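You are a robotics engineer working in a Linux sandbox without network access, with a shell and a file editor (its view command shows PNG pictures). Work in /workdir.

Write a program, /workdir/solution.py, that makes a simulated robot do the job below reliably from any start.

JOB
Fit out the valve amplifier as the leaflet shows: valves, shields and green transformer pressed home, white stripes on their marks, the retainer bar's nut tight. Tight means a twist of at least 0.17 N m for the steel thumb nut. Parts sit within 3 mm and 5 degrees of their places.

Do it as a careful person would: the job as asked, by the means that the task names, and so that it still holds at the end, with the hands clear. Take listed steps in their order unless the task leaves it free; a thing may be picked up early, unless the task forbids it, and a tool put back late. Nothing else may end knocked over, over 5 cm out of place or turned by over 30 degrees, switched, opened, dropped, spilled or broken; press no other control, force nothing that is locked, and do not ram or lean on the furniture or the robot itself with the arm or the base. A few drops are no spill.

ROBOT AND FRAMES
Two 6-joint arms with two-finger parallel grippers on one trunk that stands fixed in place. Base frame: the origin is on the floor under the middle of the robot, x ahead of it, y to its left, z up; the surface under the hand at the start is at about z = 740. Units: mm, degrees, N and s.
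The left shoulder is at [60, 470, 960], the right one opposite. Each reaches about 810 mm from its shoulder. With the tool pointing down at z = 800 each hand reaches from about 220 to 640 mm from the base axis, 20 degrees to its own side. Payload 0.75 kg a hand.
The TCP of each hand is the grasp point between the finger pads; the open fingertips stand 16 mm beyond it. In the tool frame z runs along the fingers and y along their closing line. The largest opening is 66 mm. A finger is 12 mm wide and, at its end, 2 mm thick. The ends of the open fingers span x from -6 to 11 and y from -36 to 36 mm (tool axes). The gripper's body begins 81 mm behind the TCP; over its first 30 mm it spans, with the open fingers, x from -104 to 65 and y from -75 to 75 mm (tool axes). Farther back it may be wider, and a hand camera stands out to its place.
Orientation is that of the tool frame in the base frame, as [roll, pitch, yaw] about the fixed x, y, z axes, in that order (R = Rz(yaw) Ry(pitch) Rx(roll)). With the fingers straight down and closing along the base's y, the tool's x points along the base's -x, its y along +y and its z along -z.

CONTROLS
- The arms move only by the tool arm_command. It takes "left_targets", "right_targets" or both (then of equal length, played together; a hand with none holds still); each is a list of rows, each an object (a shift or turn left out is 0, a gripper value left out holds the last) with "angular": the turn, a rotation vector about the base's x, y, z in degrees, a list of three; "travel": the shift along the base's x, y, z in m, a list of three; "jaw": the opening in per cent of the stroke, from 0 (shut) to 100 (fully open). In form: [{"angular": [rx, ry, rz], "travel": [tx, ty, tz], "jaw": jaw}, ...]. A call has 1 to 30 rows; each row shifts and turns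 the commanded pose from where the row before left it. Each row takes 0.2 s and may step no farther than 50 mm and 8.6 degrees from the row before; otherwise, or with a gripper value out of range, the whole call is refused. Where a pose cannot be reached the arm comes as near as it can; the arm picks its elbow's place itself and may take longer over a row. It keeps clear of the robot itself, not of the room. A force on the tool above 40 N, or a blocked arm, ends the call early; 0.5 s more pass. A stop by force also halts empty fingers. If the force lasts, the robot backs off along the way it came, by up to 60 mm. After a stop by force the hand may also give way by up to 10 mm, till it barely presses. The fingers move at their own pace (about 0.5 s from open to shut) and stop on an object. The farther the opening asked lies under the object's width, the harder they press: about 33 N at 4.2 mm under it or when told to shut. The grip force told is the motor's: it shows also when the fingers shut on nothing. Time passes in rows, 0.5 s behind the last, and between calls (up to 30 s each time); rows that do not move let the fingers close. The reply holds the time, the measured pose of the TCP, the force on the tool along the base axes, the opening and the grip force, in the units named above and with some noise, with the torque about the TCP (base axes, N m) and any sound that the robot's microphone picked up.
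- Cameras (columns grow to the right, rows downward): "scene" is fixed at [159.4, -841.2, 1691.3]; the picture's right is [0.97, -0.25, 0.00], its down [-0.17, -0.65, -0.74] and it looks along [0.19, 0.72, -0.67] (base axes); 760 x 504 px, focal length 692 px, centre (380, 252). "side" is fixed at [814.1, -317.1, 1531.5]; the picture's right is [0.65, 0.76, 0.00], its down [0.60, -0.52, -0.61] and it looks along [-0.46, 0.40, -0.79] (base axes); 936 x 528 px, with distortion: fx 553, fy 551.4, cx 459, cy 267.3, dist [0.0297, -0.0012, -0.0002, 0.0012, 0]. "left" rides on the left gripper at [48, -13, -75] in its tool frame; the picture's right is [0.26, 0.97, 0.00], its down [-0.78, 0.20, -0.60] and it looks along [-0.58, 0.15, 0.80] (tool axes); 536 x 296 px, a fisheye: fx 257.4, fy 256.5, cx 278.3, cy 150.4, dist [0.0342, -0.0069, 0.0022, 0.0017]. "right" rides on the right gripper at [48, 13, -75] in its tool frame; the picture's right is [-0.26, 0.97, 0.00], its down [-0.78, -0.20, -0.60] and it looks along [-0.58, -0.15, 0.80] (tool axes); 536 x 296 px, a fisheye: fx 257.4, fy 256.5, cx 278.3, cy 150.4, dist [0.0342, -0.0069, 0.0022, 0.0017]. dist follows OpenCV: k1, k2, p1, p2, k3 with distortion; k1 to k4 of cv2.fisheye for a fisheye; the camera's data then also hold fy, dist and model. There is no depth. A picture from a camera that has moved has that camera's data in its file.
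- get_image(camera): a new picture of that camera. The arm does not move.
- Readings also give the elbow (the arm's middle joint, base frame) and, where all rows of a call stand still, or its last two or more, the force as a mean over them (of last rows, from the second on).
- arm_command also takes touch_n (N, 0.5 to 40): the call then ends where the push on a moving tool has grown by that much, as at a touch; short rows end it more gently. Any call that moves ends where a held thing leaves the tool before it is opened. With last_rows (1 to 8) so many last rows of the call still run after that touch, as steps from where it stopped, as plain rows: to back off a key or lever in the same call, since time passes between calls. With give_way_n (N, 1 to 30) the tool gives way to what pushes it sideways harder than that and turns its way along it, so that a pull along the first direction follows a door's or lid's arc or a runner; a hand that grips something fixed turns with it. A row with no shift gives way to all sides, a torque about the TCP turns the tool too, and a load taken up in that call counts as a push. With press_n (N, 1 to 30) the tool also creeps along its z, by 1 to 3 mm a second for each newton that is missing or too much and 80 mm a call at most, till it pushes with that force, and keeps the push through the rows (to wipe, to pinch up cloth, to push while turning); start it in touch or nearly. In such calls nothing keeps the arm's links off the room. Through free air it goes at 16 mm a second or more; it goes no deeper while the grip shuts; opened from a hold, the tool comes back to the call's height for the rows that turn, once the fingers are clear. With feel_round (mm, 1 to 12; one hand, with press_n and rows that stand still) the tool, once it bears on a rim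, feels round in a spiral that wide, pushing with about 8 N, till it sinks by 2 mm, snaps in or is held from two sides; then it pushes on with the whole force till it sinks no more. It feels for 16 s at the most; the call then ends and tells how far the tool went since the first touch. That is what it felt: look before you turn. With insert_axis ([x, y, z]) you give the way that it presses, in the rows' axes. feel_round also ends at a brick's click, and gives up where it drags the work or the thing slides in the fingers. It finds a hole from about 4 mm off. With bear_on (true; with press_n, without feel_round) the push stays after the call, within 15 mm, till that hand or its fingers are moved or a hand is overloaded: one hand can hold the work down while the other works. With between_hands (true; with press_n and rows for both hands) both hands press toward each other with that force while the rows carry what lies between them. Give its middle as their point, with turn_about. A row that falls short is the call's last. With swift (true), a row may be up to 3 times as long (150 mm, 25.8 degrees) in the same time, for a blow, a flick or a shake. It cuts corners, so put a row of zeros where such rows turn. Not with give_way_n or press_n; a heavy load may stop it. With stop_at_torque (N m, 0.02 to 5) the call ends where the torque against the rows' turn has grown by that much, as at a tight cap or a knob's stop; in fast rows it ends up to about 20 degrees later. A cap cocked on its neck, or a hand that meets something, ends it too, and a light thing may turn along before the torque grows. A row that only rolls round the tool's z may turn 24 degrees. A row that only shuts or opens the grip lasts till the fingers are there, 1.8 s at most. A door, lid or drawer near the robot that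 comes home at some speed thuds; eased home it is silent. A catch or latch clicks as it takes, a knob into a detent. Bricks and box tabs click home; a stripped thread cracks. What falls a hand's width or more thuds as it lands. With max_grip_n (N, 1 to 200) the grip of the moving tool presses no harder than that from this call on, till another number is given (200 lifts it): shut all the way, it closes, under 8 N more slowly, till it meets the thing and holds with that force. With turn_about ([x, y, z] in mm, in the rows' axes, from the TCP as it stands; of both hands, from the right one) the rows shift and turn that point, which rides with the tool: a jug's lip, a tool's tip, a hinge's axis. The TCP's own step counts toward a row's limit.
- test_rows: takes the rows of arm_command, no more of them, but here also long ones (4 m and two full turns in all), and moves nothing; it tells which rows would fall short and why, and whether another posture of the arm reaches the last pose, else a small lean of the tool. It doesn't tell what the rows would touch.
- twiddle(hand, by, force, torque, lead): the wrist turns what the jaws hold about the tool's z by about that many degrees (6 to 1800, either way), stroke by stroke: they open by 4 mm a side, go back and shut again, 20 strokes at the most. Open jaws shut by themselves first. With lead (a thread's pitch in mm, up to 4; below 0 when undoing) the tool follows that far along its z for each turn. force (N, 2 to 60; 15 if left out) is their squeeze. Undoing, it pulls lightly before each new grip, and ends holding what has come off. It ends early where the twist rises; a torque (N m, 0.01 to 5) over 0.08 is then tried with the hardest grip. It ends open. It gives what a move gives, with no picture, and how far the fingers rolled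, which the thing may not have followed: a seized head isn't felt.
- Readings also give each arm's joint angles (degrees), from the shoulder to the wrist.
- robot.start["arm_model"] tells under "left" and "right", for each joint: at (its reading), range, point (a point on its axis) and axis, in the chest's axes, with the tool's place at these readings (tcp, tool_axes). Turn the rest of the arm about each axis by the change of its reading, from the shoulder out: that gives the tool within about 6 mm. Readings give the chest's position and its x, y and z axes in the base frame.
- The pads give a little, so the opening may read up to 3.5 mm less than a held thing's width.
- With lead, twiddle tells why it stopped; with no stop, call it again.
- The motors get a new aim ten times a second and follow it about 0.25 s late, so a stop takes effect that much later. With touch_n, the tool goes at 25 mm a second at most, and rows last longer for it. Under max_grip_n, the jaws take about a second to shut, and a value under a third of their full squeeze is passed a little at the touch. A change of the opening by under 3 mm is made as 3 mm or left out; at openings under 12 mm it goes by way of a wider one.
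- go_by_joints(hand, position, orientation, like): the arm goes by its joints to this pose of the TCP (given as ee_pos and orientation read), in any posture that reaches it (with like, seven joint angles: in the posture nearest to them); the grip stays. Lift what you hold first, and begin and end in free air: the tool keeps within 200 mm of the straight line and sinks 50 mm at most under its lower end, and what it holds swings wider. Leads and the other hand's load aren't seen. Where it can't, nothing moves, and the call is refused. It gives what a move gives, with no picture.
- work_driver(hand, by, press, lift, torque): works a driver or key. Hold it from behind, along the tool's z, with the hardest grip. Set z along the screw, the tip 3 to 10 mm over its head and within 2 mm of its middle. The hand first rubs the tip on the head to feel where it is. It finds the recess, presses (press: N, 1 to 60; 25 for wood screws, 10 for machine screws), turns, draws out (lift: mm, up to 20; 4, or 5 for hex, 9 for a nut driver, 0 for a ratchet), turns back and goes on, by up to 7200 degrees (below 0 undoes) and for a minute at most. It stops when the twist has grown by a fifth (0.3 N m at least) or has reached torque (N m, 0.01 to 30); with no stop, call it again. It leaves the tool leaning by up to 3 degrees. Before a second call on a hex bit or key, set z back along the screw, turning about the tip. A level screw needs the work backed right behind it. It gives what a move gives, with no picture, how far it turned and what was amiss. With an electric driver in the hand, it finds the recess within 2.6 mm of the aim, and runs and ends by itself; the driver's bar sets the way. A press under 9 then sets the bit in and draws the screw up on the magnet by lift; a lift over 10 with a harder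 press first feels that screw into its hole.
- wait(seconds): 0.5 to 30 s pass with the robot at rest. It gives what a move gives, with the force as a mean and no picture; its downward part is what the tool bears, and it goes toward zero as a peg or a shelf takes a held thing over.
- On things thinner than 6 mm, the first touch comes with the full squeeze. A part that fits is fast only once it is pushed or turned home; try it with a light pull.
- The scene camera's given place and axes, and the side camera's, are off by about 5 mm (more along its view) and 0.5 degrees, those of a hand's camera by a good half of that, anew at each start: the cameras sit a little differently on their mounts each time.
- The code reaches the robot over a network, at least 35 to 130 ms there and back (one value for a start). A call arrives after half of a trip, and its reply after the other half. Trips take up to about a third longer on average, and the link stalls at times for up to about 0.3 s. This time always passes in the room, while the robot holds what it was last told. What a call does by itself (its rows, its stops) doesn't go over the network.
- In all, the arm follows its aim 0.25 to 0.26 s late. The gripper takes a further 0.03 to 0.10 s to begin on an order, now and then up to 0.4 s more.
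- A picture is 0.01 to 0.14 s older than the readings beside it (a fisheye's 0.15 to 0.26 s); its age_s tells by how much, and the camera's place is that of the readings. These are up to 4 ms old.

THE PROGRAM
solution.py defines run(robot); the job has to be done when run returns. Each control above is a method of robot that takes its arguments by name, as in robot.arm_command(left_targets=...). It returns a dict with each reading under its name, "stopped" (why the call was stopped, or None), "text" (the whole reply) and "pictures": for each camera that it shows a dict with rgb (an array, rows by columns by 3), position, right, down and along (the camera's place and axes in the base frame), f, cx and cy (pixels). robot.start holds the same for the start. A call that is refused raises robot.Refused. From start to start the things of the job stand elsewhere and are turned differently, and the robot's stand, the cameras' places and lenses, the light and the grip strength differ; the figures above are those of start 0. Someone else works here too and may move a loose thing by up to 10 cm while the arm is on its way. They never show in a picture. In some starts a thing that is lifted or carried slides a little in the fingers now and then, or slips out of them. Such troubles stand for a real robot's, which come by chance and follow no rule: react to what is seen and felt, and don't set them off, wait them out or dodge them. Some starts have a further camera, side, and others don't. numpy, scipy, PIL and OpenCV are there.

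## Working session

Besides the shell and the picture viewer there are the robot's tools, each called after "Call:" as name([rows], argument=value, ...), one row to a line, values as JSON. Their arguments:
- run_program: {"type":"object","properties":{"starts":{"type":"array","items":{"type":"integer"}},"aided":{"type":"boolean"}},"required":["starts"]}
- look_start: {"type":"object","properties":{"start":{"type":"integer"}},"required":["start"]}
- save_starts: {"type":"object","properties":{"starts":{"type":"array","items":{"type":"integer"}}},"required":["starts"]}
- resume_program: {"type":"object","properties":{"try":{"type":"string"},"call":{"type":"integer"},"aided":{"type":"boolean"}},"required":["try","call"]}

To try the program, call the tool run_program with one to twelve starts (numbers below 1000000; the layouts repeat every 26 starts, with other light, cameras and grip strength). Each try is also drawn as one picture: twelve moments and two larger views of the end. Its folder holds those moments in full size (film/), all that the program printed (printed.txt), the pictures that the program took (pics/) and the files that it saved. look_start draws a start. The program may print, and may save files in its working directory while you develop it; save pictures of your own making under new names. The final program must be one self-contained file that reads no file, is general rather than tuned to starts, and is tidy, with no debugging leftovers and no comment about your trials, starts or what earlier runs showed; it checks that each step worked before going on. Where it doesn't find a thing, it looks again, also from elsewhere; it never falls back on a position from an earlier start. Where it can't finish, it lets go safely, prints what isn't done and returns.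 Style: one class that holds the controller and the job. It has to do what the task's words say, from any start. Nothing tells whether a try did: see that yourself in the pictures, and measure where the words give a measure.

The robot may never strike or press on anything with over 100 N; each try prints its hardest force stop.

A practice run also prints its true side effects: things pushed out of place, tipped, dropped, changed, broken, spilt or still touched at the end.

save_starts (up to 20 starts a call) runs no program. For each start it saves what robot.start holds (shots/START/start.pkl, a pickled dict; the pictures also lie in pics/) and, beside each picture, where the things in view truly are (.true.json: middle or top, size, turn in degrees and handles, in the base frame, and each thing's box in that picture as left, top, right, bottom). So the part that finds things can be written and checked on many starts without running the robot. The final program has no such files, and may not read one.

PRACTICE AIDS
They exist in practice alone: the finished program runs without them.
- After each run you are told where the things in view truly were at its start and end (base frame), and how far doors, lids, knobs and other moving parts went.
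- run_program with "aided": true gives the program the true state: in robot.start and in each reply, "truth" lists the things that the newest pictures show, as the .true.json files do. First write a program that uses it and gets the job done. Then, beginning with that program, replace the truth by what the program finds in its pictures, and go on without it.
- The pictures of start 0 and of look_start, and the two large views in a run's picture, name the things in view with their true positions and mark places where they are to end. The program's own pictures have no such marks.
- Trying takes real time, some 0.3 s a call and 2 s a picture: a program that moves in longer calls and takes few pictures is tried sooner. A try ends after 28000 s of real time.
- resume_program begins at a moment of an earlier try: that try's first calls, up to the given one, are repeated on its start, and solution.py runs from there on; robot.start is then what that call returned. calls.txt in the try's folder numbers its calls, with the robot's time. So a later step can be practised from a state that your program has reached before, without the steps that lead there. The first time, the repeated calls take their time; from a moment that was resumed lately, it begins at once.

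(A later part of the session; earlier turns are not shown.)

```bash
cd /workdir; cat src/70_handle.py
```

```text
    # ---------------------------------------------------------------- taking, holding and letting go

    def put_at(self, part, foot, frame):
        part.foot, part.frame, part.solid = foot, frame, self.solid_of(part.kind, foot, frame)

    @staticmethod
    def hand_for(part, foot, frame):
        """The tool pose that puts a held part at this pose."""
        axes = frame @ part.inside[1].T
        return foot - axes @ part.inside[0], axes

    def held_pose(self, arm, inside=None):
        place, axes = self.tool_pose(arm)
        foot, frame = inside or arm.holds.inside
        return place + axes @ foot, axes @ frame

    def hold_as(self, arm, foot, frame):
        """Notes where the held part is in the hand."""
        part, (place, axes) = arm.holds, self.tool_pose(arm)
        part.inside = ((foot - place) @ axes, axes.T @ frame)
        part.cloud = part.inside[0] + self.cloud_of(part.kind) @ part.inside[1].T

    def past_load(self, view):
        """The view with the held part blanked out."""
        mask = self.open_area(view)
        if view.arm.holds:
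            corners = self.project(view, view.arm.holds.cloud, self.mounted(view.arm, view.mount))
            hull = cv2.convexHull(np.rint(np.clip(corners, -2000, 2000)).astype(np.int32))
            cv2.polylines(cv2.fillConvexPoly(mask, hull, 0.0), [hull], True, 0.0, 9)
        return Record(**{**vars(view), "layers": {**view.layers, "open": mask}})

    def vantage(self, arm, place, axes, points, solids):
        """Joint angles near a tool pose, and no lower, from which the camera sees most of these points."""
        view = self.past_load(Record(**{**vars(arm.view), "gap": arm.gap}))
        ways = np.meshgrid(np.arange(-30.0, 151.0, 15.0), np.arange(-60.0, 61.0, 20.0), np.arange(0.0, 61.0, 20.0), np.arange(0.0, 37.0, 12.0))
        ways = np.stack(ways, -1).reshape(-1, 4)
        places, axes = place + ways[:, :3] @ spin(2, bearing(axes[:, 1]) + 90.0).T, axes @ spin(1, ways[:, 3])
        camera = self.mounted(arm)
        seen = self.sample(cv2.erode(view.layers["open"], np.ones((13, 13)), borderValue=0), self.project(view, (points - places[:, None]) @ axes, camera))
        eyes = np.repeat(places + axes @ camera[0], len(points), axis=0)
        seen *= self.in_sight(eyes, np.tile(points, (len(places), 1)), solids).reshape(seen.shape)
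        joints, stretch = self.inverse(arm, places, axes)
        score = np.minimum(seen.mean(1), 0.95) - np.linalg.norm(ways * (1, 1, 1, 2.5), axis=1) / 500.0
        score -= 9.0 * ((stretch > 599.0) | (joints[:, 4] < 9.0) | np.any((joints < JOINT_LOW) | (joints > JOINT_HIGH), axis=1))
        best = np.argsort(-score)[:150]
        room = self.clearance(arm, places[best], axes[best], arm.gap, self.solids(arm.holds), arm.holds and arm.holds.cloud)
        best = best[np.argmax(score[best] - 0.05 * np.maximum(10.0 - room, 0.0))]
        return self.joints_for(arm, places[best], axes[best])

    def confirm(self, part, views, steps):
        """Corrects the pose of a loose part by close views; tells whether it shows there."""
        solids, tell, lying = self.solids(part), TELLTALES[part.kind][0], part.frame[2, 2] < 0.7
        solids = solids[solids[:, 6] > TABLE + 20.0]
        foot, frame = part.foot, part.frame
        if steps:
            level = SHAPES[part.kind].radius - tell * frame[2, 2] if lying else 12.0 * (foot[2] > TABLE + 6.0)
            foot, frame = self.home_in(views, part.kind, np.append(foot[:2], TABLE + level), frame, 1.5, steps, solids)
        depth = 0.5 if steps else 2.0
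        spread = (4, 4, depth, 2, 2, 6) if lying else (5, 5, depth, 0.5, 0.5, 5 if part.kind == "bar" else 0.01)
        fit = self.fit(views, part.kind, foot, frame, spread, (6, 3, 2), tell, solids)
        part.score = self.match(views, part.kind, fit.foot[None], fit.frame[None], 1.5, solids)[0] + fit.share / 2
        if part.score > 0.45:
            self.put_at(part, fit.foot, fit.frame)
        return part.score > 0.45

    def forget(self, part, place):
        self.parts = [other for other in self.parts if other is not part]
        self.lost.append(place)

    def locate(self, part, views):
        """Corrects the pose of a part that is about to be taken; a seated one goes with the amplifier."""
        if part.seat:
            self.sight_again(views)
            self.put_at(part, np.append(self.on_amp(*part.seat, DECK, views[0].arm.amp)[:2], part.foot[2]), part.frame)
        elif not self.confirm(part, views, 5 * (len(views) == 1)) and len(views) == 1:
            self.forget(part, part.foot)
            raise Trouble(f"a {NAMES[part.kind]} is not where it was")

    def take(self, move):
        """Finds a part again from close by and grips it."""
        part, arm = move.part, move.arm
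        part.inside = part.planned = ((part.foot - move.place) @ move.axes, move.axes.T @ part.frame)
        self.set_jaw(arm, self.opening_for(arm, part, move.place, move.axes), 1)
        points = part.foot + self.cloud_of(part.kind) @ part.frame.T
        self.travel(arm, self.vantage(arm, np.append(move.place[:2], part.solid[6] + 28.0), move.axes, points, self.solids(part)), rest=2)
        views, arm.amp = [self.look(arm)], self.amp
        self.locate(part, views)
        self.reach_for(arm, part)
        views.append(self.look(arm))
        self.locate(part, views)
        self.read_stripe(part, views, self.solids(part))
        self.clasp(arm, part)

    def lift(self, arm):
        """Lifts the held part off whatever it stands on or in."""
        part = arm.holds
        height = self.tool_pose(arm)[0][2] + (70.0 if part.seat and part.kind == "shield" else 35.0)
        part.seat = part.home = part.others = None
        self.move(arm, *self.raised(arm, arm.joints, height, 602.0), 10.0, rest=1)
        self.inspect(arm)

    def reach_for(self, arm, part):
        """Brings the open fingers down on both sides of a part."""
        pad = np.array([PAD[0], 0.0, self.depth_for(part)])
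        place, axes = self.hand_for(part, part.foot, part.frame)
        above = self.raised(arm, self.joints_for(arm, place, axes), part.solid[6] + 28.0, 602.0)[0]
        self.travel(arm, self.joints_for(arm, above, axes), rest=1)
        self.settle(arm, pad, above + axes @ pad, 2.0, 8.0)
        if not self.lower(arm, pad, place + axes @ pad, axes):
            raise Trouble(f"the fingers met something over a {NAMES[part.kind]}")
        self.settle(arm, pad, place + axes @ pad, 1.5, 2.5)

    def clasp(self, arm, part):
        """Shuts the fingers on a part, which they bring into the middle and square to themselves."""
        place, axes = self.hand_for(part, part.foot, part.frame)
        self.settle(arm, PAD, place + axes @ PAD)
        self.set_jaw(arm, 0.0)
        if abs(arm.gap - 2.0 * SHAPES[part.kind].radius + 1.0) > 3.5:
            if arm.gap < 5.0 and not part.seat:
                self.forget(part, part.foot)
            self.set_jaw(arm, 2.0 * SHAPES[part.kind].radius + OPENING + 3.0)
            raise Trouble(f"the fingers did not close on the {NAMES[part.kind]}")
        place, axes = self.tool_pose(arm)
        across = axes[:, 1] @ part.frame * ((0, 1, 0) if part.kind == "bar" else (1, 1, 0))
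        turn = twist(np.degrees(np.cross(part.frame @ unit(across), axes[:, 1])))
        foot = place + turn @ (part.foot - place)
        arm.holds = part
        self.hold_as(arm, foot - ((foot - place) @ axes[:, 1]) * axes[:, 1], turn @ part.frame)
        part.gripped = part.inside

    def inspect(self, arm, carried=True):
        """Looks at the held part and corrects how it sits in the fingers, also after a slip."""
        part, view = arm.holds, self.look(arm)
        if arm.gap < 2.0 * SHAPES[part.kind].radius - 9.0:
            arm.holds = None
            self.forget(part, view.tool[0])
            raise Trouble(f"the {NAMES[part.kind]} slipped out of the fingers")
        foot, frame = self.held_pose(arm, part.gripped)
        basis = np.column_stack([np.cross(view.tool[1][:, 1], frame[:, 2]), view.tool[1][:, 1], frame[:, 2]])
        pad = view.tool[0] + view.tool[1] @ PAD
        spread = (1.0, 1.0, 1.5, 1.5, 3.0, 1.5) if part.kind == "bar" else (0.5, 1.5, 1.5, 1.5, 0.3, 0.01)
        fit = self.fit([view], part.kind, foot, frame, spread, (5, 3, 2), (pad - foot) @ frame, None, basis)
        if carried:
            slips = np.stack(np.meshgrid(np.arange(-6.0, 6.1, 1.5), np.arange(-15.0, 6.1, 1.5), np.arange(-18.0, 18.1, 3.0)), -1).reshape(-1, 3)
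            turns = basis @ spin(1, slips[:, 2]) @ basis.T
            feet, frames = pad + turns @ (foot - pad) + slips[:, :2] @ basis[:, ::2].T, turns @ frame
            size = np.linalg.norm(slips * (4.0, 1.0, 0.5 if part.kind == "bar" else 2.5), axis=1)
            best = np.argmax(self.match([view], part.kind, feet, frames, 1.5, ()) - 0.008 * size)
            slid = self.fit([view], part.kind, feet[best], frames[best], spread, (5, 3, 2), (pad - foot) @ frame, None, basis)
            if slid.share > max(fit.share + 0.18, 0.5):
                self.hold_as(arm, slid.foot, slid.frame)
                part.gripped, fit = part.inside, slid
        if fit.share > 0.4:
            self.hold_as(arm, fit.foot, fit.frame)
        self.put_at(part, *self.held_pose(arm))
        return view

    def read_stripe(self, part, views, solids=()):
        """Turns a keyed part's first axis toward its stripe as the views show it; the more squarely seen, the more it counts."""
        if part.kind not in STRIPES:
            return
        total, weight = self.stripe_signs(views, part.kind, part.foot, part.frame, solids)
        score = ndimage.gaussian_filter1d(total / (weight + 0.5), 2.0, mode="wrap")
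        near = score.argmax() + np.arange(-10, 11)
        if score.max() < 0.04 or weight[near % 360].min() < 0.3:
            part.looked += ndimage.minimum_filter1d(weight, 21, mode="wrap")
            part.doubt = np.inf if part.looked[0] > 1.5 and part.doubt > 3.0 else part.doubt
            return
        angle = wrap(np.average(near, weights=np.maximum(score[near % 360] - 0.5 * score.max(), 0.0)))
        eye = (views[-1].place - part.foot) @ part.frame
        doubt = np.hypot(0.9, 5.0 * np.sin(np.radians(bearing(eye) - angle))) + 3.0 * (len(views) > 2)
        share = 1.0 if abs(angle) > 12.0 else 1.0 / (1.0 + (doubt / part.doubt) ** 2)
        turn = spin(2, share * angle)
        part.frame, part.looked = part.frame @ turn, np.zeros(360)
        part.doubt = doubt if abs(angle) > 12.0 else min(doubt, part.doubt)
        part.inside, part.gripped = ((foot, frame @ turn) for foot, frame in (part.inside, part.gripped))

    def best_turn(self, arm, foot, frame, free=True):
        """Axes for the held part at a place that suit the hand: any turn of `frame`, the nearer the better for a stripe."""
        part = arm.holds
        turns = np.arange(-180.0, 180.0, 180.0 if part.kind == "bar" else TURN_STEP)
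        frames = frame @ spin(2, turns)
        places, axes = self.hand_for(part, foot, frames)
        merit = self.rate(arm, part.kind, foot, frame, places, axes, self.solids(part))
        if part.kind in TURNED and not free:
            merit = self.with_leeway(merit) - 0.012 * np.abs(turns) * np.isfinite(part.doubt)
        return frames[merit.argmax()], merit.max()

    def opening_for(self, arm, part, place, axes):
        """How wide the fingers may open round a part at this tool pose."""
        gaps, solids = np.minimum(2.0 * SHAPES[part.kind].radius + np.arange(8.0, 25.0, 2.0), STROKE), self.solids(part)
        rooms = [self.room(place + self.finger_cloud(gap) @ axes.T, solids).min() for gap in gaps]
        return gaps[np.argmax(np.minimum(rooms, (gaps - gaps[0]) / 2.0 + 4.0) + 0.01 * gaps)]

    def release(self, arm):
        """Opens the fingers without a jerk and lifts them clear of the part."""
        part = arm.holds
        self.relax(arm, 0.8)
        self.set_jaw(arm, self.opening_for(arm, part, *self.tool_pose(arm)), 2)
        arm.holds = None
        self.rise(arm, part.solid[6] + 30.0)

    def rise(self, arm, height):
        self.move(arm, *self.raised(arm, arm.joints, height, 602.0), 10.0)

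    def set_down(self, arm, spot, frame):
        """Stands the held part on the bench."""
        part = arm.holds
        frame, merit = self.best_turn(arm, spot, frame)
        self.travel(arm, self.joints_for(arm, *self.hand_for(part, spot + 22.0 * UP, frame)), rest=2)
        self.inspect(arm)
        self.move(arm, *self.hand_for(part, spot + 7.0 * UP, frame), 6.0, rest=2)
        self.touch_down(arm, part.inside[0], spot - 12.0 * UP)
        foot, frame = self.held_pose(arm)
        self.put_at(part, np.append(foot[:2], np.clip(foot[2], TABLE - 3.0, TABLE + 3.0)), spin(2, bearing(frame[:, 0])))
        part.moves, part.tried = part.moves + 1, []
        self.release(arm)

    def put_away(self, arm):
        """Stands the held part on the free spot that suits the hand best."""
        part = arm.holds
        poses = [(spot, spin(2, yaw)) for spot in self.free_spots(part, 8) for yaw in (range(0, 180, 30) if part.kind == "bar" else [0])]
        if not poses:
            raise Trouble("there is no free spot on the bench")
        self.set_down(arm, *max(poses, key=lambda pose: self.best_turn(arm, *pose)[1]))
```

```bash
cd /workdir; cat src/75_fit.py src/80_job.py src/99_run.py
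```

```text
    # ---------------------------------------------------------------- putting parts on the amplifier

    def sight_again(self, views):
        """Corrects the amplifier's pose as this hand sees it; once the bar is on, that tells best where the post is."""
        arm, views = views[0].arm, [self.past_load(view) for view in views]
        sighting = self.sight_amp(views, arm.amp, (3.0, 0.7), (7, 3, 2, 1.5))
        if self.filled("bar", POST):
            foot, frame = self.home_pose("bar", POST, sighting.amp if len(views) == 1 else arm.amp)
            fit = self.fit(views, "bar", foot, frame, (5.0, 5.0, 3.0, 1.0, 1.0, 8.0) if len(views) == 1 else (2.0, 2.0, 1.0, 1.0, 1.0, 8.0), (7, 3, 2))
            if fit.share > 0.45:
                arm.amp = (fit.foot - sighting.amp[1] @ np.append(POST, POST_SHOULDER - DECK), sighting.amp[1])
                return
        if sighting.share > 0.45:
            arm.amp = sighting.amp
        elif len(views) == 1:
            self.lost.append(self.amp[0])
            raise Trouble("the amplifier is not where it was")

    def line_up(self, arm, spot, level):
        """Brings the held part's foot over a spot of the amplifier by sight."""
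        part, arm.amp = arm.holds, self.amp
        frame, merit = self.best_turn(arm, *self.home_pose(part.kind, spot), False)
        if merit < -3.0:
            raise Trouble(f"the {NAMES[part.kind]} is held wrongly for its place")
        frame = arm.amp[1].T @ frame

        def over(height):
            return self.hand_for(part, self.on_amp(*spot, level + height, arm.amp), arm.amp[1] @ frame)

        points = self.on_amp(*spot, level) + rings({"bar": (45.0, -35.0), "nut": (30.0, -13.0)}.get(part.kind, (20.0, 0.0)))[::4]
        self.travel(arm, self.vantage(arm, *over(14.0), points, self.solids(part)), rest=2)
        views = [self.inspect(arm)]
        self.sight_again(views)
        self.travel(arm, self.joints_for(arm, *over(14.0)), rest=2)
        self.sight_again(views + [self.inspect(arm)])
        self.move(arm, *over(6.0), 6.0, rest=2)
        self.settle(arm, part.inside[0], self.on_amp(*spot, level + 6.0, arm.amp), 4.0, 2.0)

    def turn_of(self, arm, part, frame):
        """How far the part in this hand is turned about the upright of these axes."""
        return bearing(frame.T @ self.held_pose(arm, part.inside)[1][:, 0])

    def free_turns(self, arm, part, foot, frame):
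        """How far the hand can go round a seated part, either way from where it is."""
        turns = np.arange(-240.0, 241.0, 4.0)
        places, axes = self.hand_for(part, foot, frame @ spin(2, self.turn_of(arm, part, frame) + turns))
        merit = self.rate(arm, part.kind, foot, frame, places, axes, self.solids(part))
        free = merit > min(merit[50:71].max() - 2.5, 2.0, merit[60] - 0.3)
        return -4.0 * np.argmin(np.append(free[59::-1], False)), 4.0 * np.argmin(np.append(free[61:], False))

    def swivel(self, arm, foot, frame, angle, **options):
        """Carries the hand round the axis of the seated part that it holds, bearing on it lightly."""
        part, strain = arm.holds, self.strain(arm, foot, 2.0)
        start, joints, path = self.turn_of(arm, part, frame), arm.joints, []
        count = int(abs(angle) / 6.0) + 1
        for share in np.arange(1, count + 1) / count:
            joints = self.joints_for(arm, *self.hand_for(part, foot, frame @ spin(2, start + share * angle)), joints)
            path.append(joints + strain)
        self.follow(arm, path, rest=2, **options)

    def regrip(self, arm, foot, frame, angle):
        """Lets a seated part go and takes it again this much farther round."""
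        part = arm.holds
        self.put_at(part, foot, frame @ spin(2, self.turn_of(arm, part, frame)))
        self.release(arm)
        part.inside = (part.planned[0], part.planned[1] @ spin(2, bearing(part.planned[1].T @ part.inside[1][:, 0]) - angle))
        self.set_jaw(arm, self.opening_for(arm, part, *self.hand_for(part, foot, part.frame)), 1)
        self.reach_for(arm, part)
        self.clasp(arm, part)
        part.doubt = np.hypot(part.doubt, 0.7)

    def turn_by(self, arm, foot, frame, angle):
        """Turns a seated part, with new grips where the hand runs out of room."""
        part = arm.holds
        for _ in range(16):
            low, high = self.free_turns(arm, part, foot, frame)
            step = np.clip(angle, low - 2.0, high + 2.0)
            if abs(step) < min(abs(angle), 12.0):
                self.regrip(arm, foot, frame, np.clip(-angle - 12.0 * np.sign(angle), low, high))
                continue
            before = self.turn_of(arm, part, frame)
            self.swivel(arm, foot, frame, step)
            angle -= step + wrap(self.turn_of(arm, part, frame) - before - step)
            if abs(angle) < 0.7:
                return
        raise Trouble(f"there is no room to turn the {NAMES[part.kind]}")

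    def face(self, arm, foot, frame, angle):
        """Takes a seated part anew this much farther round, turning it back first as far as the hand lacks room."""
        while abs(angle) > 12.0:
            low, high = self.free_turns(arm, arm.holds, foot, frame)
            if high - low < 12.0:
                raise Trouble(f"there is no room to turn the {NAMES[arm.holds.kind]}")
            back = np.clip(np.clip(angle, low, high) - angle, low, high)
            if abs(back) > 4.0:
                self.swivel(arm, foot, frame, back)
            step = np.clip(angle, low - back, high - back)
            self.regrip(arm, foot, frame, step)
            angle -= step

    def stripe_to_mark(self, arm, foot, frame):
        """Takes a seated part so that the camera sees its stripe squarely, and turns it from there to the mark."""
        part = arm.holds
        for _ in range(8):
            view = self.inspect(arm, False)
            self.read_stripe(part, [view])
            camera, turn = bearing((view.place - part.foot) @ part.frame), self.turn_of(arm, part, frame)
            if part.doubt < 2.3 and abs(turn) < 1.2:
                return
            if part.doubt < 2.3:
                self.turn_by(arm, foot, frame, -turn)
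                part.doubt = min(part.doubt, 2.2)
            elif np.isfinite(part.doubt):
                self.face(arm, foot, frame, -camera)
            else:
                angles = wrap(np.arange(360.0) - camera)
                self.face(arm, foot, frame, angles[np.argmax(ndimage.uniform_filter1d(np.exp(-part.looked), 80, mode="wrap") * (400.0 - np.abs(angles)))])
        raise Trouble(f"the stripe of the {NAMES[part.kind]} could not be brought to its mark")

    def plug_in(self, arm, spot):
        """Seats the held valve or transformer in its socket, turns it to its mark and presses it home."""
        part = arm.holds
        if not part.seat:
            self.line_up(arm, spot, RIM)
            sunk = self.land(arm, part.inside[0], self.on_amp(*spot, RIM, arm.amp), RIM - SHAPES[part.kind].home)
            if sunk < (1.5 if part.kind == "small" else 5.0):
                raise Trouble(f"the {NAMES[part.kind]} did not go into its socket")
            part.seat = spot
        foot = self.spot(arm, part.inside[0])
        if part.kind in STRIPES and part.others is None:
            self.stripe_to_mark(arm, foot, self.home_pose(part.kind, spot, arm.amp)[1])
        self.touch_down(arm, part.inside[0], foot - 2.0 * UP)
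        self.press_home(arm, foot)

    def press_home(self, arm, foot):
        """Presses the seated part till it snaps in; one that was in before and only doubted need not snap."""
        part = arm.holds
        if not self.press(arm, part.inside[0], foot):
            if part.others is None:
                raise Trouble(f"the {NAMES[part.kind]} did not snap in")
            self.suspect(part.others)
        self.leave_home(arm, part.seat)

    def leave_home(self, arm, spot):
        part = arm.holds
        part.seat, part.home, part.others = spot, spot, None
        self.put_at(part, *self.home_pose(part.kind, spot))
        self.release(arm)

    def cover(self, arm, spot):
        """Lowers the held shield over a small valve and presses it onto the socket."""
        part, shoulder = arm.holds, SHAPES["small"].home + SHAPES["small"].height - 5.5
        if not part.seat:
            self.line_up(arm, spot, shoulder + 3.0)
            point, axes, rim = part.inside[0], self.tool_pose(arm)[1], self.on_amp(*spot, RIM, arm.amp)
            self.aim_over(arm, point, self.on_amp(*spot, shoulder, arm.amp))
            if self.touch_down(arm, point, self.on_amp(*spot, shoulder - 2.0, arm.amp), False) > 1.5 or not self.lower(arm, point, rim + 2.0 * UP, axes):
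                raise Trouble("the shield does not slide down over its valve")
            self.settle(arm, point, rim + 3.5 * UP, 0.6, 2.5)
            if self.touch_down(arm, point, rim - 8.0 * UP) > 4.5 and not self.seek(arm, point, rim, 2.8):
                raise Trouble("the shield does not go over its socket")
            self.touch_down(arm, point, rim - 10.0 * UP)
            if not self.filled("small", spot):
                raise Trouble("a small valve popped out under its shield")
            part.seat = spot
        self.press_home(arm, self.spot(arm, part.inside[0]))

    def onto_post(self, arm, depth):
        """Lines the hole of the held part up with the post and lets it sink this far."""
        part = arm.holds
        self.line_up(arm, POST, POST_TOP)
        if self.land(arm, part.inside[0], self.on_amp(*POST, POST_TOP, arm.amp), depth) < 3.5:
            raise Trouble(f"the {NAMES[part.kind]} did not go onto the post")

    def lay_bar(self, arm, spot):
        """Lowers the bar over the post till it lies on the post's shoulder and the large valves."""
        self.onto_post(arm, 12.0)
        home, point = self.home_pose("bar", spot, arm.amp)[0], arm.holds.inside[0]
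        if self.touch_down(arm, point, home - 2.0 * UP) > 4.5 and not self.seek(arm, point, home, 2.0):
            raise Trouble("the retainer bar does not come down on the valves")
        self.leave_home(arm, spot)

    def stroke(self, arm, foot, frame, angle):
        """Turns the nut by a stroke; tells whether the twist stopped it."""
        try:
            self.swivel(arm, foot, frame, angle, stop_at_torque=TIGHT)
        except Trouble:
            if "torque" not in (self.reply["stopped"] or ""):
                raise
            return True
        return False

    def screw_on(self, arm, spot):
        """Sets the nut on the post and turns it down, stroke by stroke, till the twist stops it twice running."""
        part = arm.holds
        if not part.seat:
            self.onto_post(arm, 9.0)
            part.seat = spot
        foot, frame, stops = self.spot(arm, part.inside[0]), arm.amp[1], 0
        while part.turned < 2.0 * 360.0 * NUT_RUN / PITCH:
            low, high = self.free_turns(arm, part, foot, frame)
            if high - low < 12.0:
                raise Trouble("there is no room to turn the thumb nut")
            if low > -20.0:
                self.regrip(arm, foot, frame, min(high, 150.0 + low))
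                low -= min(high, 150.0 + low)
            before = self.turn_of(arm, part, frame)
            stops = stops + 1 if self.stroke(arm, foot, frame, low) else 0
            turn = abs(wrap(self.turn_of(arm, part, frame) - before))
            if stops > 1 and turn < 15.0 and part.turned > 180.0 * NUT_RUN / PITCH:
                self.leave_home(arm, spot)
                return
            part.turned += max(turn, 10.0)
            foot = foot - UP * PITCH * turn / 360.0 * (part.turned < 360.0 * NUT_RUN / PITCH)
        raise Trouble("the thumb nut does not get tight")

    # ---------------------------------------------------------------- the job

    def take_stock(self, views):
        """Finds the bench, the fixtures and the parts in the views of a survey."""
        self.find_bench(views)
        self.find_fixtures(views)
        self.find_loose(views)
        self.back = max([self.back] + [part.foot[0] + SHAPES[part.kind].radius + 20.0 for part in self.parts])
        for bar in self.loose("bar"):
            self.fixtures.append(np.array([*bar.foot[:2], bearing(bar.frame[:, 0]), 20.0, 24.0, 0.0, TABLE + 20.0]))
        self.failures = dict.fromkeys(self.steps(), 0)

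    def steps(self):
        """The places to fill, in the leaflet's order; where that is free, the awkward ones first."""
        valves = self.in_order([(kind, spot) for kind, spots in SOCKETS.items() for spot in spots])
        return valves + self.in_order([("shield", spot) for spot in SOCKETS["small"]], valves) + [("bar", POST), ("nut", POST)]

    def filled(self, kind, spot):
        return any(part.kind == kind and part.home == spot for part in self.parts)

    def advance(self, kind, spot):
        """Carries one part: to its place, or out of harm's way."""
        if self.lost or not any(part.kind == kind and part.seat in (None, spot) for part in self.parts):
            self.look_again()
        arm = next((arm for arm in self.arms.values() if arm.holds), None)
        if arm is None:
            move = self.next_move(kind, spot)
            if move.merit < -3.0:
                raise Trouble(f"neither hand can take the {NAMES[kind]} to its place")
            arm = move.arm
            move.part.tried.append((arm, move.axes))
            self.take(move)
            if move.aside or not move.part.seat:
                self.lift(arm)
            if move.aside:
                return self.set_down(arm, *move.aside)
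        elif arm.holds.kind != kind or arm.holds.misses % 2 == 0:
            return self.put_away(arm)
        arm.holds.misses += 1
        return {"shield": self.cover, "bar": self.lay_bar, "nut": self.screw_on}.get(kind, self.plug_in)(arm, spot)

    def recover(self):
        """Gets the hands into free air after a step has gone wrong; a part that is fast is left where it is."""
        for arm in self.arms.values():
            part, height = arm.holds, self.tool_pose(arm)[0][2]
            if part and part.seat and (part.home or part.turned or part.others is not None):
                self.release(arm)
            elif part and height < 950.0:
                self.lift(arm)
            elif height < 950.0:
                self.rise(arm, min(height + 80.0, 960.0))

    def work(self):
        """Fills place after place; a step that goes wrong is tried again, or later where the order is free."""
        troubled = False
        for _ in range(80):
            left = [step for step in self.failures if not self.filled(*step)]
            step = min(left, key=lambda step: (STAGES[step[0]], self.failures[step] // 3), default=None)
            if step is None or self.failures[step] >= 9:
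                return
            try:
                if troubled:
                    self.recover()
                troubled = False
                self.advance(*step)
            except (Trouble, self.robot.Refused) as trouble:
                print(f"{NAMES[step[0]]}: {trouble}")
                self.failures[step], troubled = self.failures[step] + 1, True

    def withdraw(self):
        """Puts down what the hands still hold and takes them clear."""
        for attempt in range(3):
            try:
                self.recover()
                for arm in self.arms.values():
                    if arm.holds and attempt < 2:
                        self.put_away(arm)
                    self.retire(arm)
                return
            except (Trouble, self.robot.Refused) as trouble:
                print(trouble)

    def run(self):
        try:
            self.take_stock(self.survey())
            self.work()
        except (Trouble, self.robot.Refused) as trouble:
            print(trouble)
        self.withdraw()
        left = {kind: count - sum(part.kind == kind and bool(part.home) for part in self.parts) for kind, count in COUNTS.items()}
        left = ", ".join(f"{count} {NAMES[kind]}" for kind, count in left.items() if count)
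        print(f"Not fitted: {left}." if left else "The amplifier is fitted out.")
def run(robot):
    Fitter(robot).run()
```

```bash
cd /workdir; cat src/35_parts.py src/40_survey.py
```

```text
    # ---------------------------------------------------------------- finding the parts

    @staticmethod
    def outline(kind, eye):
        """For each piece of a thing seen from `eye`: outline points, the ways along and out, and which are exposed."""
        ahead = unit(LOOKS[kind][0][0].mean(0) - eye)
        aside = unit(np.cross(ahead, (0.01, 0.02, 1.0)))
        basis = np.column_stack([aside, np.cross(ahead, aside)])

        def flat(points):
            return (100.0 * (points - eye) @ basis / ((points - eye) @ ahead)[:, None]).astype(np.float32)

        hulls = [points[cv2.convexHull(flat(points), returnPoints=False)[:, 0]] for points, *_ in LOOKS[kind]]
        edges = []
        for hull, (_, name, count, _) in zip(hulls, LOOKS[kind]):
            loop = np.vstack([hull, hull[:1]])
            run = np.append(0.0, np.cumsum(np.linalg.norm(np.diff(flat(loop), axis=0), axis=1)))
            stops = (np.arange(count) + 0.5) * run[-1] / count
            points = np.column_stack([np.interp(stops, run, column) for column in loop.T])
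            along = unit(np.diff(loop, axis=0))[np.searchsorted(run, stops) - 1]
            across = unit(np.cross(along, points - eye))
            across *= np.sign(np.sum(across * (points - hull.mean(0)), axis=1))[:, None]
            exposed = np.full(count, np.ptp(hull[:, 2]) > 0.1 or unit(eye - hull.mean(0))[2] > 0.25)
            for other, look in zip(hulls, LOOKS[kind]):
                if other is not hull and look[1] == name != "any":
                    exposed &= [cv2.pointPolygonTest(flat(other), spot, True) < 0.0 for spot in flat(points + 1.5 * across).tolist()]
            edges.append((points, along, across, exposed))
        return edges

    def showing(self, views, point):
        """The views that have a point near enough and within their open area."""
        return [view for view in views if np.linalg.norm(view.place - point) < 480.0 and self.sample(self.layer(view, "open"), self.project(view, point[None]))[0] > 0.99]

    def consensus(self, views, name, points, share=0.5):
        """A quantile of what the views show of a layer at each point; infinite where none sees it."""
        values = np.full((len(views),) + points.shape[:-1], np.inf, np.float32)
        for row, view in zip(values, views):
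            pixels = self.project(view, points)
            seen = (self.sample(self.layer(view, "open"), pixels) > 0.99) & (np.linalg.norm(points - view.place, axis=-1) < 480.0)
            row[seen] = self.sample(self.layer(view, name), pixels[seen])
        values.sort(0)
        ranks = np.rint(share * np.maximum(np.isfinite(values).sum(0) - 1, 0)).astype(int)
        return np.take_along_axis(values, ranks[None], 0)[0]

    def match(self, views, kind, feet, frames, grain, solids):
        """How clearly the outline of a thing shows in the views at each of these poses."""
        middle = UP * np.vstack([look[0] for look in LOOKS[kind]])[:, 2].max() / 2
        slopes = np.arange(-85.0, 90.0, 10.0) if kind not in ("bar", "rack") else np.full(18, 89.0)
        if kind not in self.outlines:
            self.outlines[kind] = [self.outline(kind, middle + 300.0 * spin(1, -slope)[:, 0]) for slope in slopes]
        middles = feet + frames @ middle
        total, weight = np.zeros(len(feet)), np.full(len(feet), 0.5)
        for view in views:
            far = np.linalg.norm(middles - view.place, axis=1)
            seen = np.flatnonzero((self.sample(self.layer(view, "open"), self.project(view, middles)) > 0.99) & (far < 480.0))
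            seen = seen[self.in_sight(view.place, middles[seen], solids)]
            eyes = unit(np.einsum("ni,nij->nj", view.place - middles[seen], frames[seen]))
            bins = np.minimum(np.degrees(np.arcsin(eyes[:, 2])) // 10 + 9, 17).astype(int)
            facing = frames[seen] @ spin(2, bearing(eyes) * (slopes[0] < 0))
            score, count = np.zeros(len(seen)), np.zeros(len(seen))
            for index, (_, name, _, _) in enumerate(LOOKS[kind]):
                points, _, across, exposed = (np.array(column)[:, ::2] for column in zip(*(edges[index] for edges in self.outlines[kind])))
                pairs = np.concatenate([points - grain * across, points + grain * across], 1)[bins]
                pixels = self.project(view, feet[seen, None] + pairs @ np.swapaxes(facing, 1, 2))
                inside, outside = np.split(self.sample(self.layer(view, name.lstrip("-")), pixels), 2, 1)
                step = np.linalg.norm(inside - outside, axis=2) - 0.05 if name == "any" else (inside - outside) * (-1 if name[0] == "-" else 1)
                usable = exposed[bins] & np.logical_and(*np.split(self.sample(self.layer(view, "open"), pixels) > 0.99, 2, 1))
                score += np.sum(np.clip(step / 0.3, -1.0, 1.0) * usable, axis=1)
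                count += usable.sum(1)
            trust = (300.0 / far[seen]) ** 2 / 25.0
            total[seen] += trust * score
            weight[seen] += trust * count
        return total / weight

    def fit(self, views, kind, foot, frame, spread, reaches=(5, 3, 2), pivot=0.0, solids=None, basis=np.eye(3)):
        """Fits a thing's pose to its edges, from a guess that may be off by `spread` (shifts along a basis, turns about a pivot)."""
        centre, pieces = foot + frame @ (pivot * UP if np.ndim(pivot) == 0 else pivot), np.eye(len(LOOKS[kind]))

        def posed(values):
            turn = twist(basis @ values[3:6])
            return centre + basis @ values[:3] + turn @ (foot - centre), turn @ frame

        values, spread = np.zeros(6 + len(pieces)), np.append(spread, np.full(len(pieces), 0.5))
        for reach in reaches:
            place, axes = posed(values)
            tracks, swells, expected = [], [], 0
            for view in views:
                scale = view.focal[0] / np.linalg.norm(place + axes @ LOOKS[kind][0][0].mean(0) - view.place)
                for (points, along, across, exposed), (_, name, _, slack), piece in zip(self.outline(kind, (view.place - place) @ axes), LOOKS[kind], pieces):
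                    spots, weight = place + points @ axes.T, 1.0 / np.hypot(1.0, 2.0 * slack * scale)
                    found, normals, clear, shown = self.trace(view, spots, (along @ axes.T, across @ axes.T), name, 0.035, reach + round(slack * scale))
                    if solids is not None:
                        exposed = exposed & self.in_sight(view.place, spots, solids)
                    if kind in STRIPES:
                        exposed = exposed & ((np.abs(bearing(points)) > 40.0) | (np.abs(along[:, 2]) < 0.7))
                    use = clear & exposed
                    expected += np.sum(shown & exposed)
                    tracks.append((view, points[use], found[use], weight * normals[use]))
                    swells.append(np.tile(weight * scale * piece, (use.sum(), 1)))
            swells = np.vstack(swells)
            values, _, misses = self.adjust(lambda values: self.edge_misses(tracks, *posed(values)) + swells @ values[6:],
                                            values, 0.0 * values, spread / 2.0, 0.25 * reach, 2)
        foot, frame = posed(values)
        return Record(foot=foot, frame=frame, share=np.sum(np.abs(misses) < 1.0) / max(expected, 20), change=values)

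    @staticmethod
    def grid(xs, ys, height):
        return np.stack([*np.meshgrid(xs, ys, indexing="ij"), np.full((len(xs), len(ys)), height)], -1)

    def find_bench(self, views):
        """Finds the bay between the two tapes, the bench's front edge and the foot of the leaflet."""
        xs, ys = np.arange(200.0, 800.0, 3.0), self.amp[0][1] + np.arange(-480.0, 400.0, 2.0)
        light = np.minimum(self.consensus(views, "light", self.grid(xs, ys, TABLE)), 2.0)
        ridge = np.clip(light - np.maximum(np.roll(light, 6, 1), np.roll(light, -6, 1)), 0.0, 0.2)[(xs > 290) & (xs < 650)].mean(0)
        pairs = np.interp(ys - BAY_HALF, ys, ridge) + np.interp(ys + BAY_HALF, ys, ridge)
        self.middle = ys[np.argmax(pairs * (np.abs(ys - self.amp[0][1]) < 170.0))]
        bay = light[:, np.abs(ys - self.middle) < 170.0]
        self.front = xs[np.argmax(np.mean(np.abs(bay - 1.0) < 0.22, axis=1) > 0.5)]
        paper = (np.mean(bay > 1.15, axis=1) > 0.3) & (xs > 600.0)
        self.back = xs[paper.argmax()] - 4.0 if paper.any() else 740.0

    def home_in(self, views, kind, foot, frame, step, count, solids):
        """The best match among the poses a few steps aside of this one."""
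        tell, steps = TELLTALES[kind][0], step * np.arange(-count, count + 1.0)
        turns = np.arange(-15.0, 16.0, 5.0) if frame[2, 2] < 0.7 else np.arange(-4.0, 5.0, 2.0) if kind == "bar" else np.zeros(1)
        frames = np.tile(spin(2, turns) @ frame, (len(steps) ** 2, 1, 1))
        feet = np.repeat(self.grid(steps, steps, 0.0).reshape(-1, 3), len(turns), axis=0) + foot + tell * (frame[:, 2] - frames[:, :, 2])
        best = self.match(views, kind, feet, frames, max(step, 2.0), solids).argmax()
        return feet[best], frames[best]

    def new_part(self, kind, foot, frame, score):
        part = Record(kind=kind, score=score, seat=None, home=None, others=None, doubt=np.inf, looked=np.zeros(360), moves=0, misses=0, tried=[], turned=0.0)
        part.foot, part.frame, part.inside, part.gripped = foot, frame, (foot, frame), (foot, frame)
        part.solid = self.solid_of(kind, foot, frame) if kind in SHAPES else None
        return part

    def candidates(self, views, kind, xs, ys, lying, solids):
        """The best few poses of a kind of thing over a patch of the bench, standing or lying."""
        tell, name, least, grain = TELLTALES[kind]
        if lying:
            levels, frames = [TABLE + SHAPES[kind].radius], spin(2, np.arange(0.0, 360.0, 20.0)) @ spin(1, 90.0)
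        else:
            levels = [TABLE + tell + lift for lift in {"bar": [12.0], "shield": [0.0], "nut": [0.0], "rack": [0.0]}.get(kind, [0.0, 12.5])]
            frames = spin(2, np.arange(0.0, 180.0, 6.0) if kind in ("bar", "rack") else np.zeros(1))
        step = grain * (1.5 if lying else 1.0)
        cells = np.array([self.grid(np.arange(*xs, step), np.arange(*ys, step), level) for level in levels])
        values = np.nan_to_num(self.consensus(views, name.lstrip("-"), cells), posinf=float(name[0] == "-"))
        if name[0] == "-":
            values = np.minimum(ndimage.grey_closing(values, (1, 13, 13)), 1.3) - values
        elif kind in ("bar", "rack"):
            values = ndimage.uniform_filter(values, (1, 7, 7))
        cells = cells[(values > least) & (np.minimum(self.distance(cells, solids), self.beside(cells)) > (6.0 if lying else 0.0))]
        frames = np.tile(frames, (len(cells), 1, 1))
        cells = np.repeat(cells, len(frames) // max(len(cells), 1), axis=0)
        feet = cells - tell * frames[:, :, 2]
        scores, found = self.match(views, kind, feet, frames, grain, solids), []
        while len(found) < 3 + 2 * COUNTS.get(kind, 0) and scores.max(initial=0.0) > 0.12:
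            best = scores.argmax()
            scores[np.hypot(*(cells - cells[best]).T[:2]) < 6.0 * grain] = 0.0
            near = self.showing(views, cells[best])
            foot, frame = self.home_in(near, kind, feet[best], frames[best], step / 2.5, 2, solids)
            fit = self.fit(near, kind, foot, frame, (3, 3, 2, 2, 2, 5) if lying else (8, 8, 8, 0.2, 0.2, 8), (2, 2) if lying else (3, 2), tell, solids)
            score = self.match(near, kind, fit.foot[None], fit.frame[None], 2.0, solids)[0]
            found.append(self.new_part(kind, fit.foot, fit.frame, score + fit.share / 2))
        return found

    def find_parts(self, views, xs, ys):
        """Adds the parts that are still unaccounted for, as far as they show on this patch of the bench."""
        for kind in ("bar", "green", "large", "shield", "small", "nut"):
            missing = COUNTS[kind] - sum(part.kind == kind for part in self.parts)
            if not missing:
                continue
            solids = self.solids()
            found = self.candidates(views, kind, xs, ys, False, solids)
            if kind == "small" or kind in ("green", "large") and sum(part.score > 0.9 for part in found) < missing:
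                found += self.candidates(views, kind, xs, ys, True, solids)
            for part in sorted(found, key=lambda part: -part.score):
                axis = part.foot + np.linspace(0.45, 0.9, 5)[:, None] * SHAPES[kind].height * part.frame[:, 2]
                apart = self.distance(axis, self.solids()).min() > min(SHAPES[kind].radius, 12.0) - (4.0 if part.frame[2, 2] > 0.7 else 8.0)
                if missing and apart and part.score > (0.7 if kind == "nut" else 0.55):
                    self.parts.append(part)
                    missing -= 1
            for view in views:
                view.layers = {name: view.layers[name] for name in ("open", "grey") if name in view.layers}

    def find_fixtures(self, views):
        """Finds the rack, and how high the things of the neighbouring bays stand."""
        racks = self.candidates(views, "rack", (self.front + 50.0, self.back - 50.0), (self.middle - 220.0, self.middle + 220.0), False, self.amp_solids())
        for rack in sorted((rack for rack in racks if rack.score > 0.55), key=lambda rack: -rack.score)[:1]:
            self.fixtures.append(np.array([*rack.foot[:2], bearing(rack.frame[:, 0]), 105.0, 55.0, 0.0, TABLE + 22.0]))
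        xs, ys, zs = (FIELD_LOW[axis] + FIELD_STEP * np.arange(FIELD_SIZE[axis]) for axis in range(3))
        beside = np.abs(np.abs(ys - self.middle) - BAY_HALF - 110.0) < 90.0
        taken = np.zeros(FIELD_SIZE, bool)
        taken[:, beside, 0] = ((xs > self.front + 10.0) & (xs < self.back))[:, None]
        for level in np.flatnonzero(zs < TABLE + 110.0)[1:]:
            cells = self.grid(xs, ys[beside], zs[level])[taken[:, beside, level - 1]]
            stays = np.zeros(taken[:, beside, level].shape, bool)
            stays[taken[:, beside, level - 1]] = self.consensus(views, "vivid", cells, 0.2) > 0.3
            taken[:, beside, level] = ndimage.binary_opening(stays, np.ones((3, 3)))
        taken[..., 0] = False
        self.field = (ndimage.distance_transform_edt(~taken) * FIELD_STEP - FIELD_STEP / 2).astype(np.float32)

    def beside(self, points):
        """From each point to the things of the neighbouring bays."""
        cells = np.clip(np.rint((points - FIELD_LOW) / FIELD_STEP), 0, np.array(FIELD_SIZE) - 1).astype(np.int16)
        return self.field[cells[..., 0], cells[..., 1], cells[..., 2]]

    def stripe_signs(self, views, kind, foot, frame, solids=()):
        """For each degree round a keyed part's own axes: how much it looks like the stripe, and how well it is seen."""
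        angles = np.arange(360.0)
        total, weight = np.zeros(360), np.zeros(360)
        for view in views:
            for radii, heights, flank, square in STRIPES[kind]:
                points = foot + (np.array(radii)[..., None] * compass(angles)[:, None] + np.array(heights)[..., None] * UP) @ frame.T
                normals = (compass(angles) if np.ndim(heights) else np.tile(UP, (360, 1))) @ frame.T
                pixels, middles = self.project(view, points), points.mean(1)
                facing = np.sum(normals * unit((view.place - middles) @ (np.eye(3) - np.ndim(heights) * np.outer(frame[:, 2], frame[:, 2]))), axis=1)
                shade = self.sample(self.layer(view, "white" if kind == "large" else "green"), pixels) * (1.0 if kind == "large" else -1.0)
                inside = ndimage.uniform_filter1d(shade, 7, axis=0, mode="wrap")
                ridge = np.quantile(inside - np.maximum(np.roll(shade, flank, 0), np.roll(shade, -flank, 0)), 0.35, axis=1)
                width = np.linalg.norm(np.roll(pixels, 6, 0) - np.roll(pixels, -6, 0), axis=2).mean(1)
                seen = (self.sample(self.layer(view, "open"), pixels).min(1) > 0.99) & (facing > square) & self.in_sight(view.place, middles, solids)
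                trust = seen * np.clip(width / 6.0 - 0.25, 0.0, 1.0) * np.clip(np.linalg.norm(pixels[:, 0] - pixels[:, -1], axis=1) / 12.0, 0.0, 1.0)
                total += trust * np.clip(ridge, -0.05, 0.3)
                weight += trust
        return total, weight

    # ---------------------------------------------------------------- the survey

    def park(self, arm):
        self.follow(arm, self.swing(arm, self.joints_for(arm, np.array([370.0, -430.0 * arm.sign, 1080.0]), attitude(0.0, 10.0), arm.joints)))

    def viewpoint(self, arm, target, heading, lean, distance, off=20.0):
        """Joint angles from which the camera has the target above the fingers, leaning no more than needed."""
        outward = bearing(target - arm.shoulder)
        for share in np.linspace(0.0, 1.0, 21):
            axes = attitude(heading + share * wrap(outward - heading), lean + share * (45.0 - lean))
            place = target - axes @ (distance * spin(1, -off)[:, 2] + (48.0, 0.0, -75.0))
            place[2] = max(place[2], 950.0)
            if self.inverse(arm, place, axes)[1] < 565.0:
                return self.joints_for(arm, place, axes)
        return None

    def visit(self, arm, target, *how):
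        joints = self.viewpoint(arm, np.array(target, float), *how)
        if joints is None:
            return []
        self.follow(arm, self.swing(arm, joints), rest=2)
        return [self.look(arm)]

    def sweep(self, arm, turn=0.0):
        """Views of this arm's half of the bench."""
        views = []
        for row, (y, heading) in enumerate(((215.0, 15.0), (90.0, 40.0), (-35.0, 20.0))):
            for x in (290.0, 400.0, 510.0, 630.0)[::-1 if row % 2 else 1]:
                views += self.visit(arm, (x, -y * arm.sign, TABLE), (heading + turn) * arm.sign, -12.0, 310.0)
        return views

    def circle_round(self, arm, target):
        """Views of one place from four sides."""
        outward, views = bearing(target - arm.shoulder), []
        for turn, lean, distance in ((55, -10, 270), (15, 35, 240), (-35, 25, 250), (-60, -10, 270)):
            views += self.visit(arm, target, outward - turn * arm.sign, lean, distance, 24.0)
        return views

    def survey(self):
        """Looks the bench over with both hands, finds the amplifier and calibrates the arms on it."""
        views = []
        self.park(self.arms["right"])
        for arm in self.arms.values():
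            own = self.sweep(arm)
            for view in own[::4]:
                self.sight_fingers(view)
            self.amp = self.search_amp(own)
            own += self.circle_round(arm, self.amp[0])
            self.park(arm)
            for view in own:
                self.place_view(view)
                guess = self.search_amp([view], bearing(self.amp[1][:, 0]) + np.arange(-8.0, 9.0, 4.0))
                sighting = self.sight_amp([view], guess, (10, 3), (6, 3, 2, 1.5))
                if sighting.share > 0.75 and sighting.count > 100 and np.linalg.norm(sighting.amp[0] - self.amp[0]) < 45:
                    self.add_sighting(sighting)
                view.layers.clear()
            views += own
        if not self.sightings:
            raise Trouble("the amplifier was not found")
        self.calibrate()
        self.calibrate()
        for view in views:
            self.place_view(view)
        return views

    def follow_amp(self, views):
        """Finds the amplifier again, in case it has been moved, and with it the parts that sit in it."""
        views = sorted(views, key=lambda view: np.linalg.norm(self.project(view, self.amp[0]) - (view.centre[0], 90.0)))[:10]
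        best = max((self.sight_amp(views, guess, (10, 3), (7, 4, 2, 1.5)) for guess in (self.amp, self.search_amp(views))), key=lambda found: found.share)
        if best.share > 0.45 and np.linalg.norm(best.amp[0] - self.amp[0]) + np.linalg.norm(untwist(best.amp[1] @ self.amp[1].T)) > 4.0:
            old, self.amp = self.amp, (np.append(best.amp[0][:2], DECK), spin(2, bearing(best.amp[1][:, 0])))
            turn = self.amp[1] @ old[1].T
            for part in self.parts:
                if part.seat:
                    self.put_at(part, self.amp[0] + turn @ (part.foot - old[0]), turn @ part.frame)

    def find_loose(self, views):
        """Adds the missing parts that these views show, and reads their stripes."""
        known = len(self.parts)
        self.find_parts(views, (self.front + 5.0, self.back - 10.0), (self.middle - 290.0, self.middle + 290.0))
        for part in self.parts[known:]:
            self.read_stripe(part, self.showing(views, part.foot + TELLTALES[part.kind][0] * part.frame[:, 2]), self.solids(part))

    def look_again(self):
        """Looks the bench over anew, each time from other sides, for what has moved or is missing."""
        views, self.rounds = [], self.rounds + 1
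        for arm in self.arms.values():
            self.retire(arm)
        for arm in (arm for arm in self.arms.values() if not arm.holds):
            self.set_jaw(arm, STROKE)
            views += self.sweep(arm, (0.0, -25.0, 25.0)[self.rounds % 3])
            for place in self.lost:
                views += self.circle_round(arm, np.append(place[:2], TABLE + 20.0))
            self.park(arm)
        self.lost = []
        self.follow_amp(views)
        for part in self.loose():
            near = self.showing(views, part.foot + TELLTALES[part.kind][0] * part.frame[:, 2])
            if all(part is not arm.holds for arm in self.arms.values()) and len(near) > 2 and not self.confirm(part, near, 3):
                self.parts = [other for other in self.parts if other is not part]
        self.find_loose(views)
```

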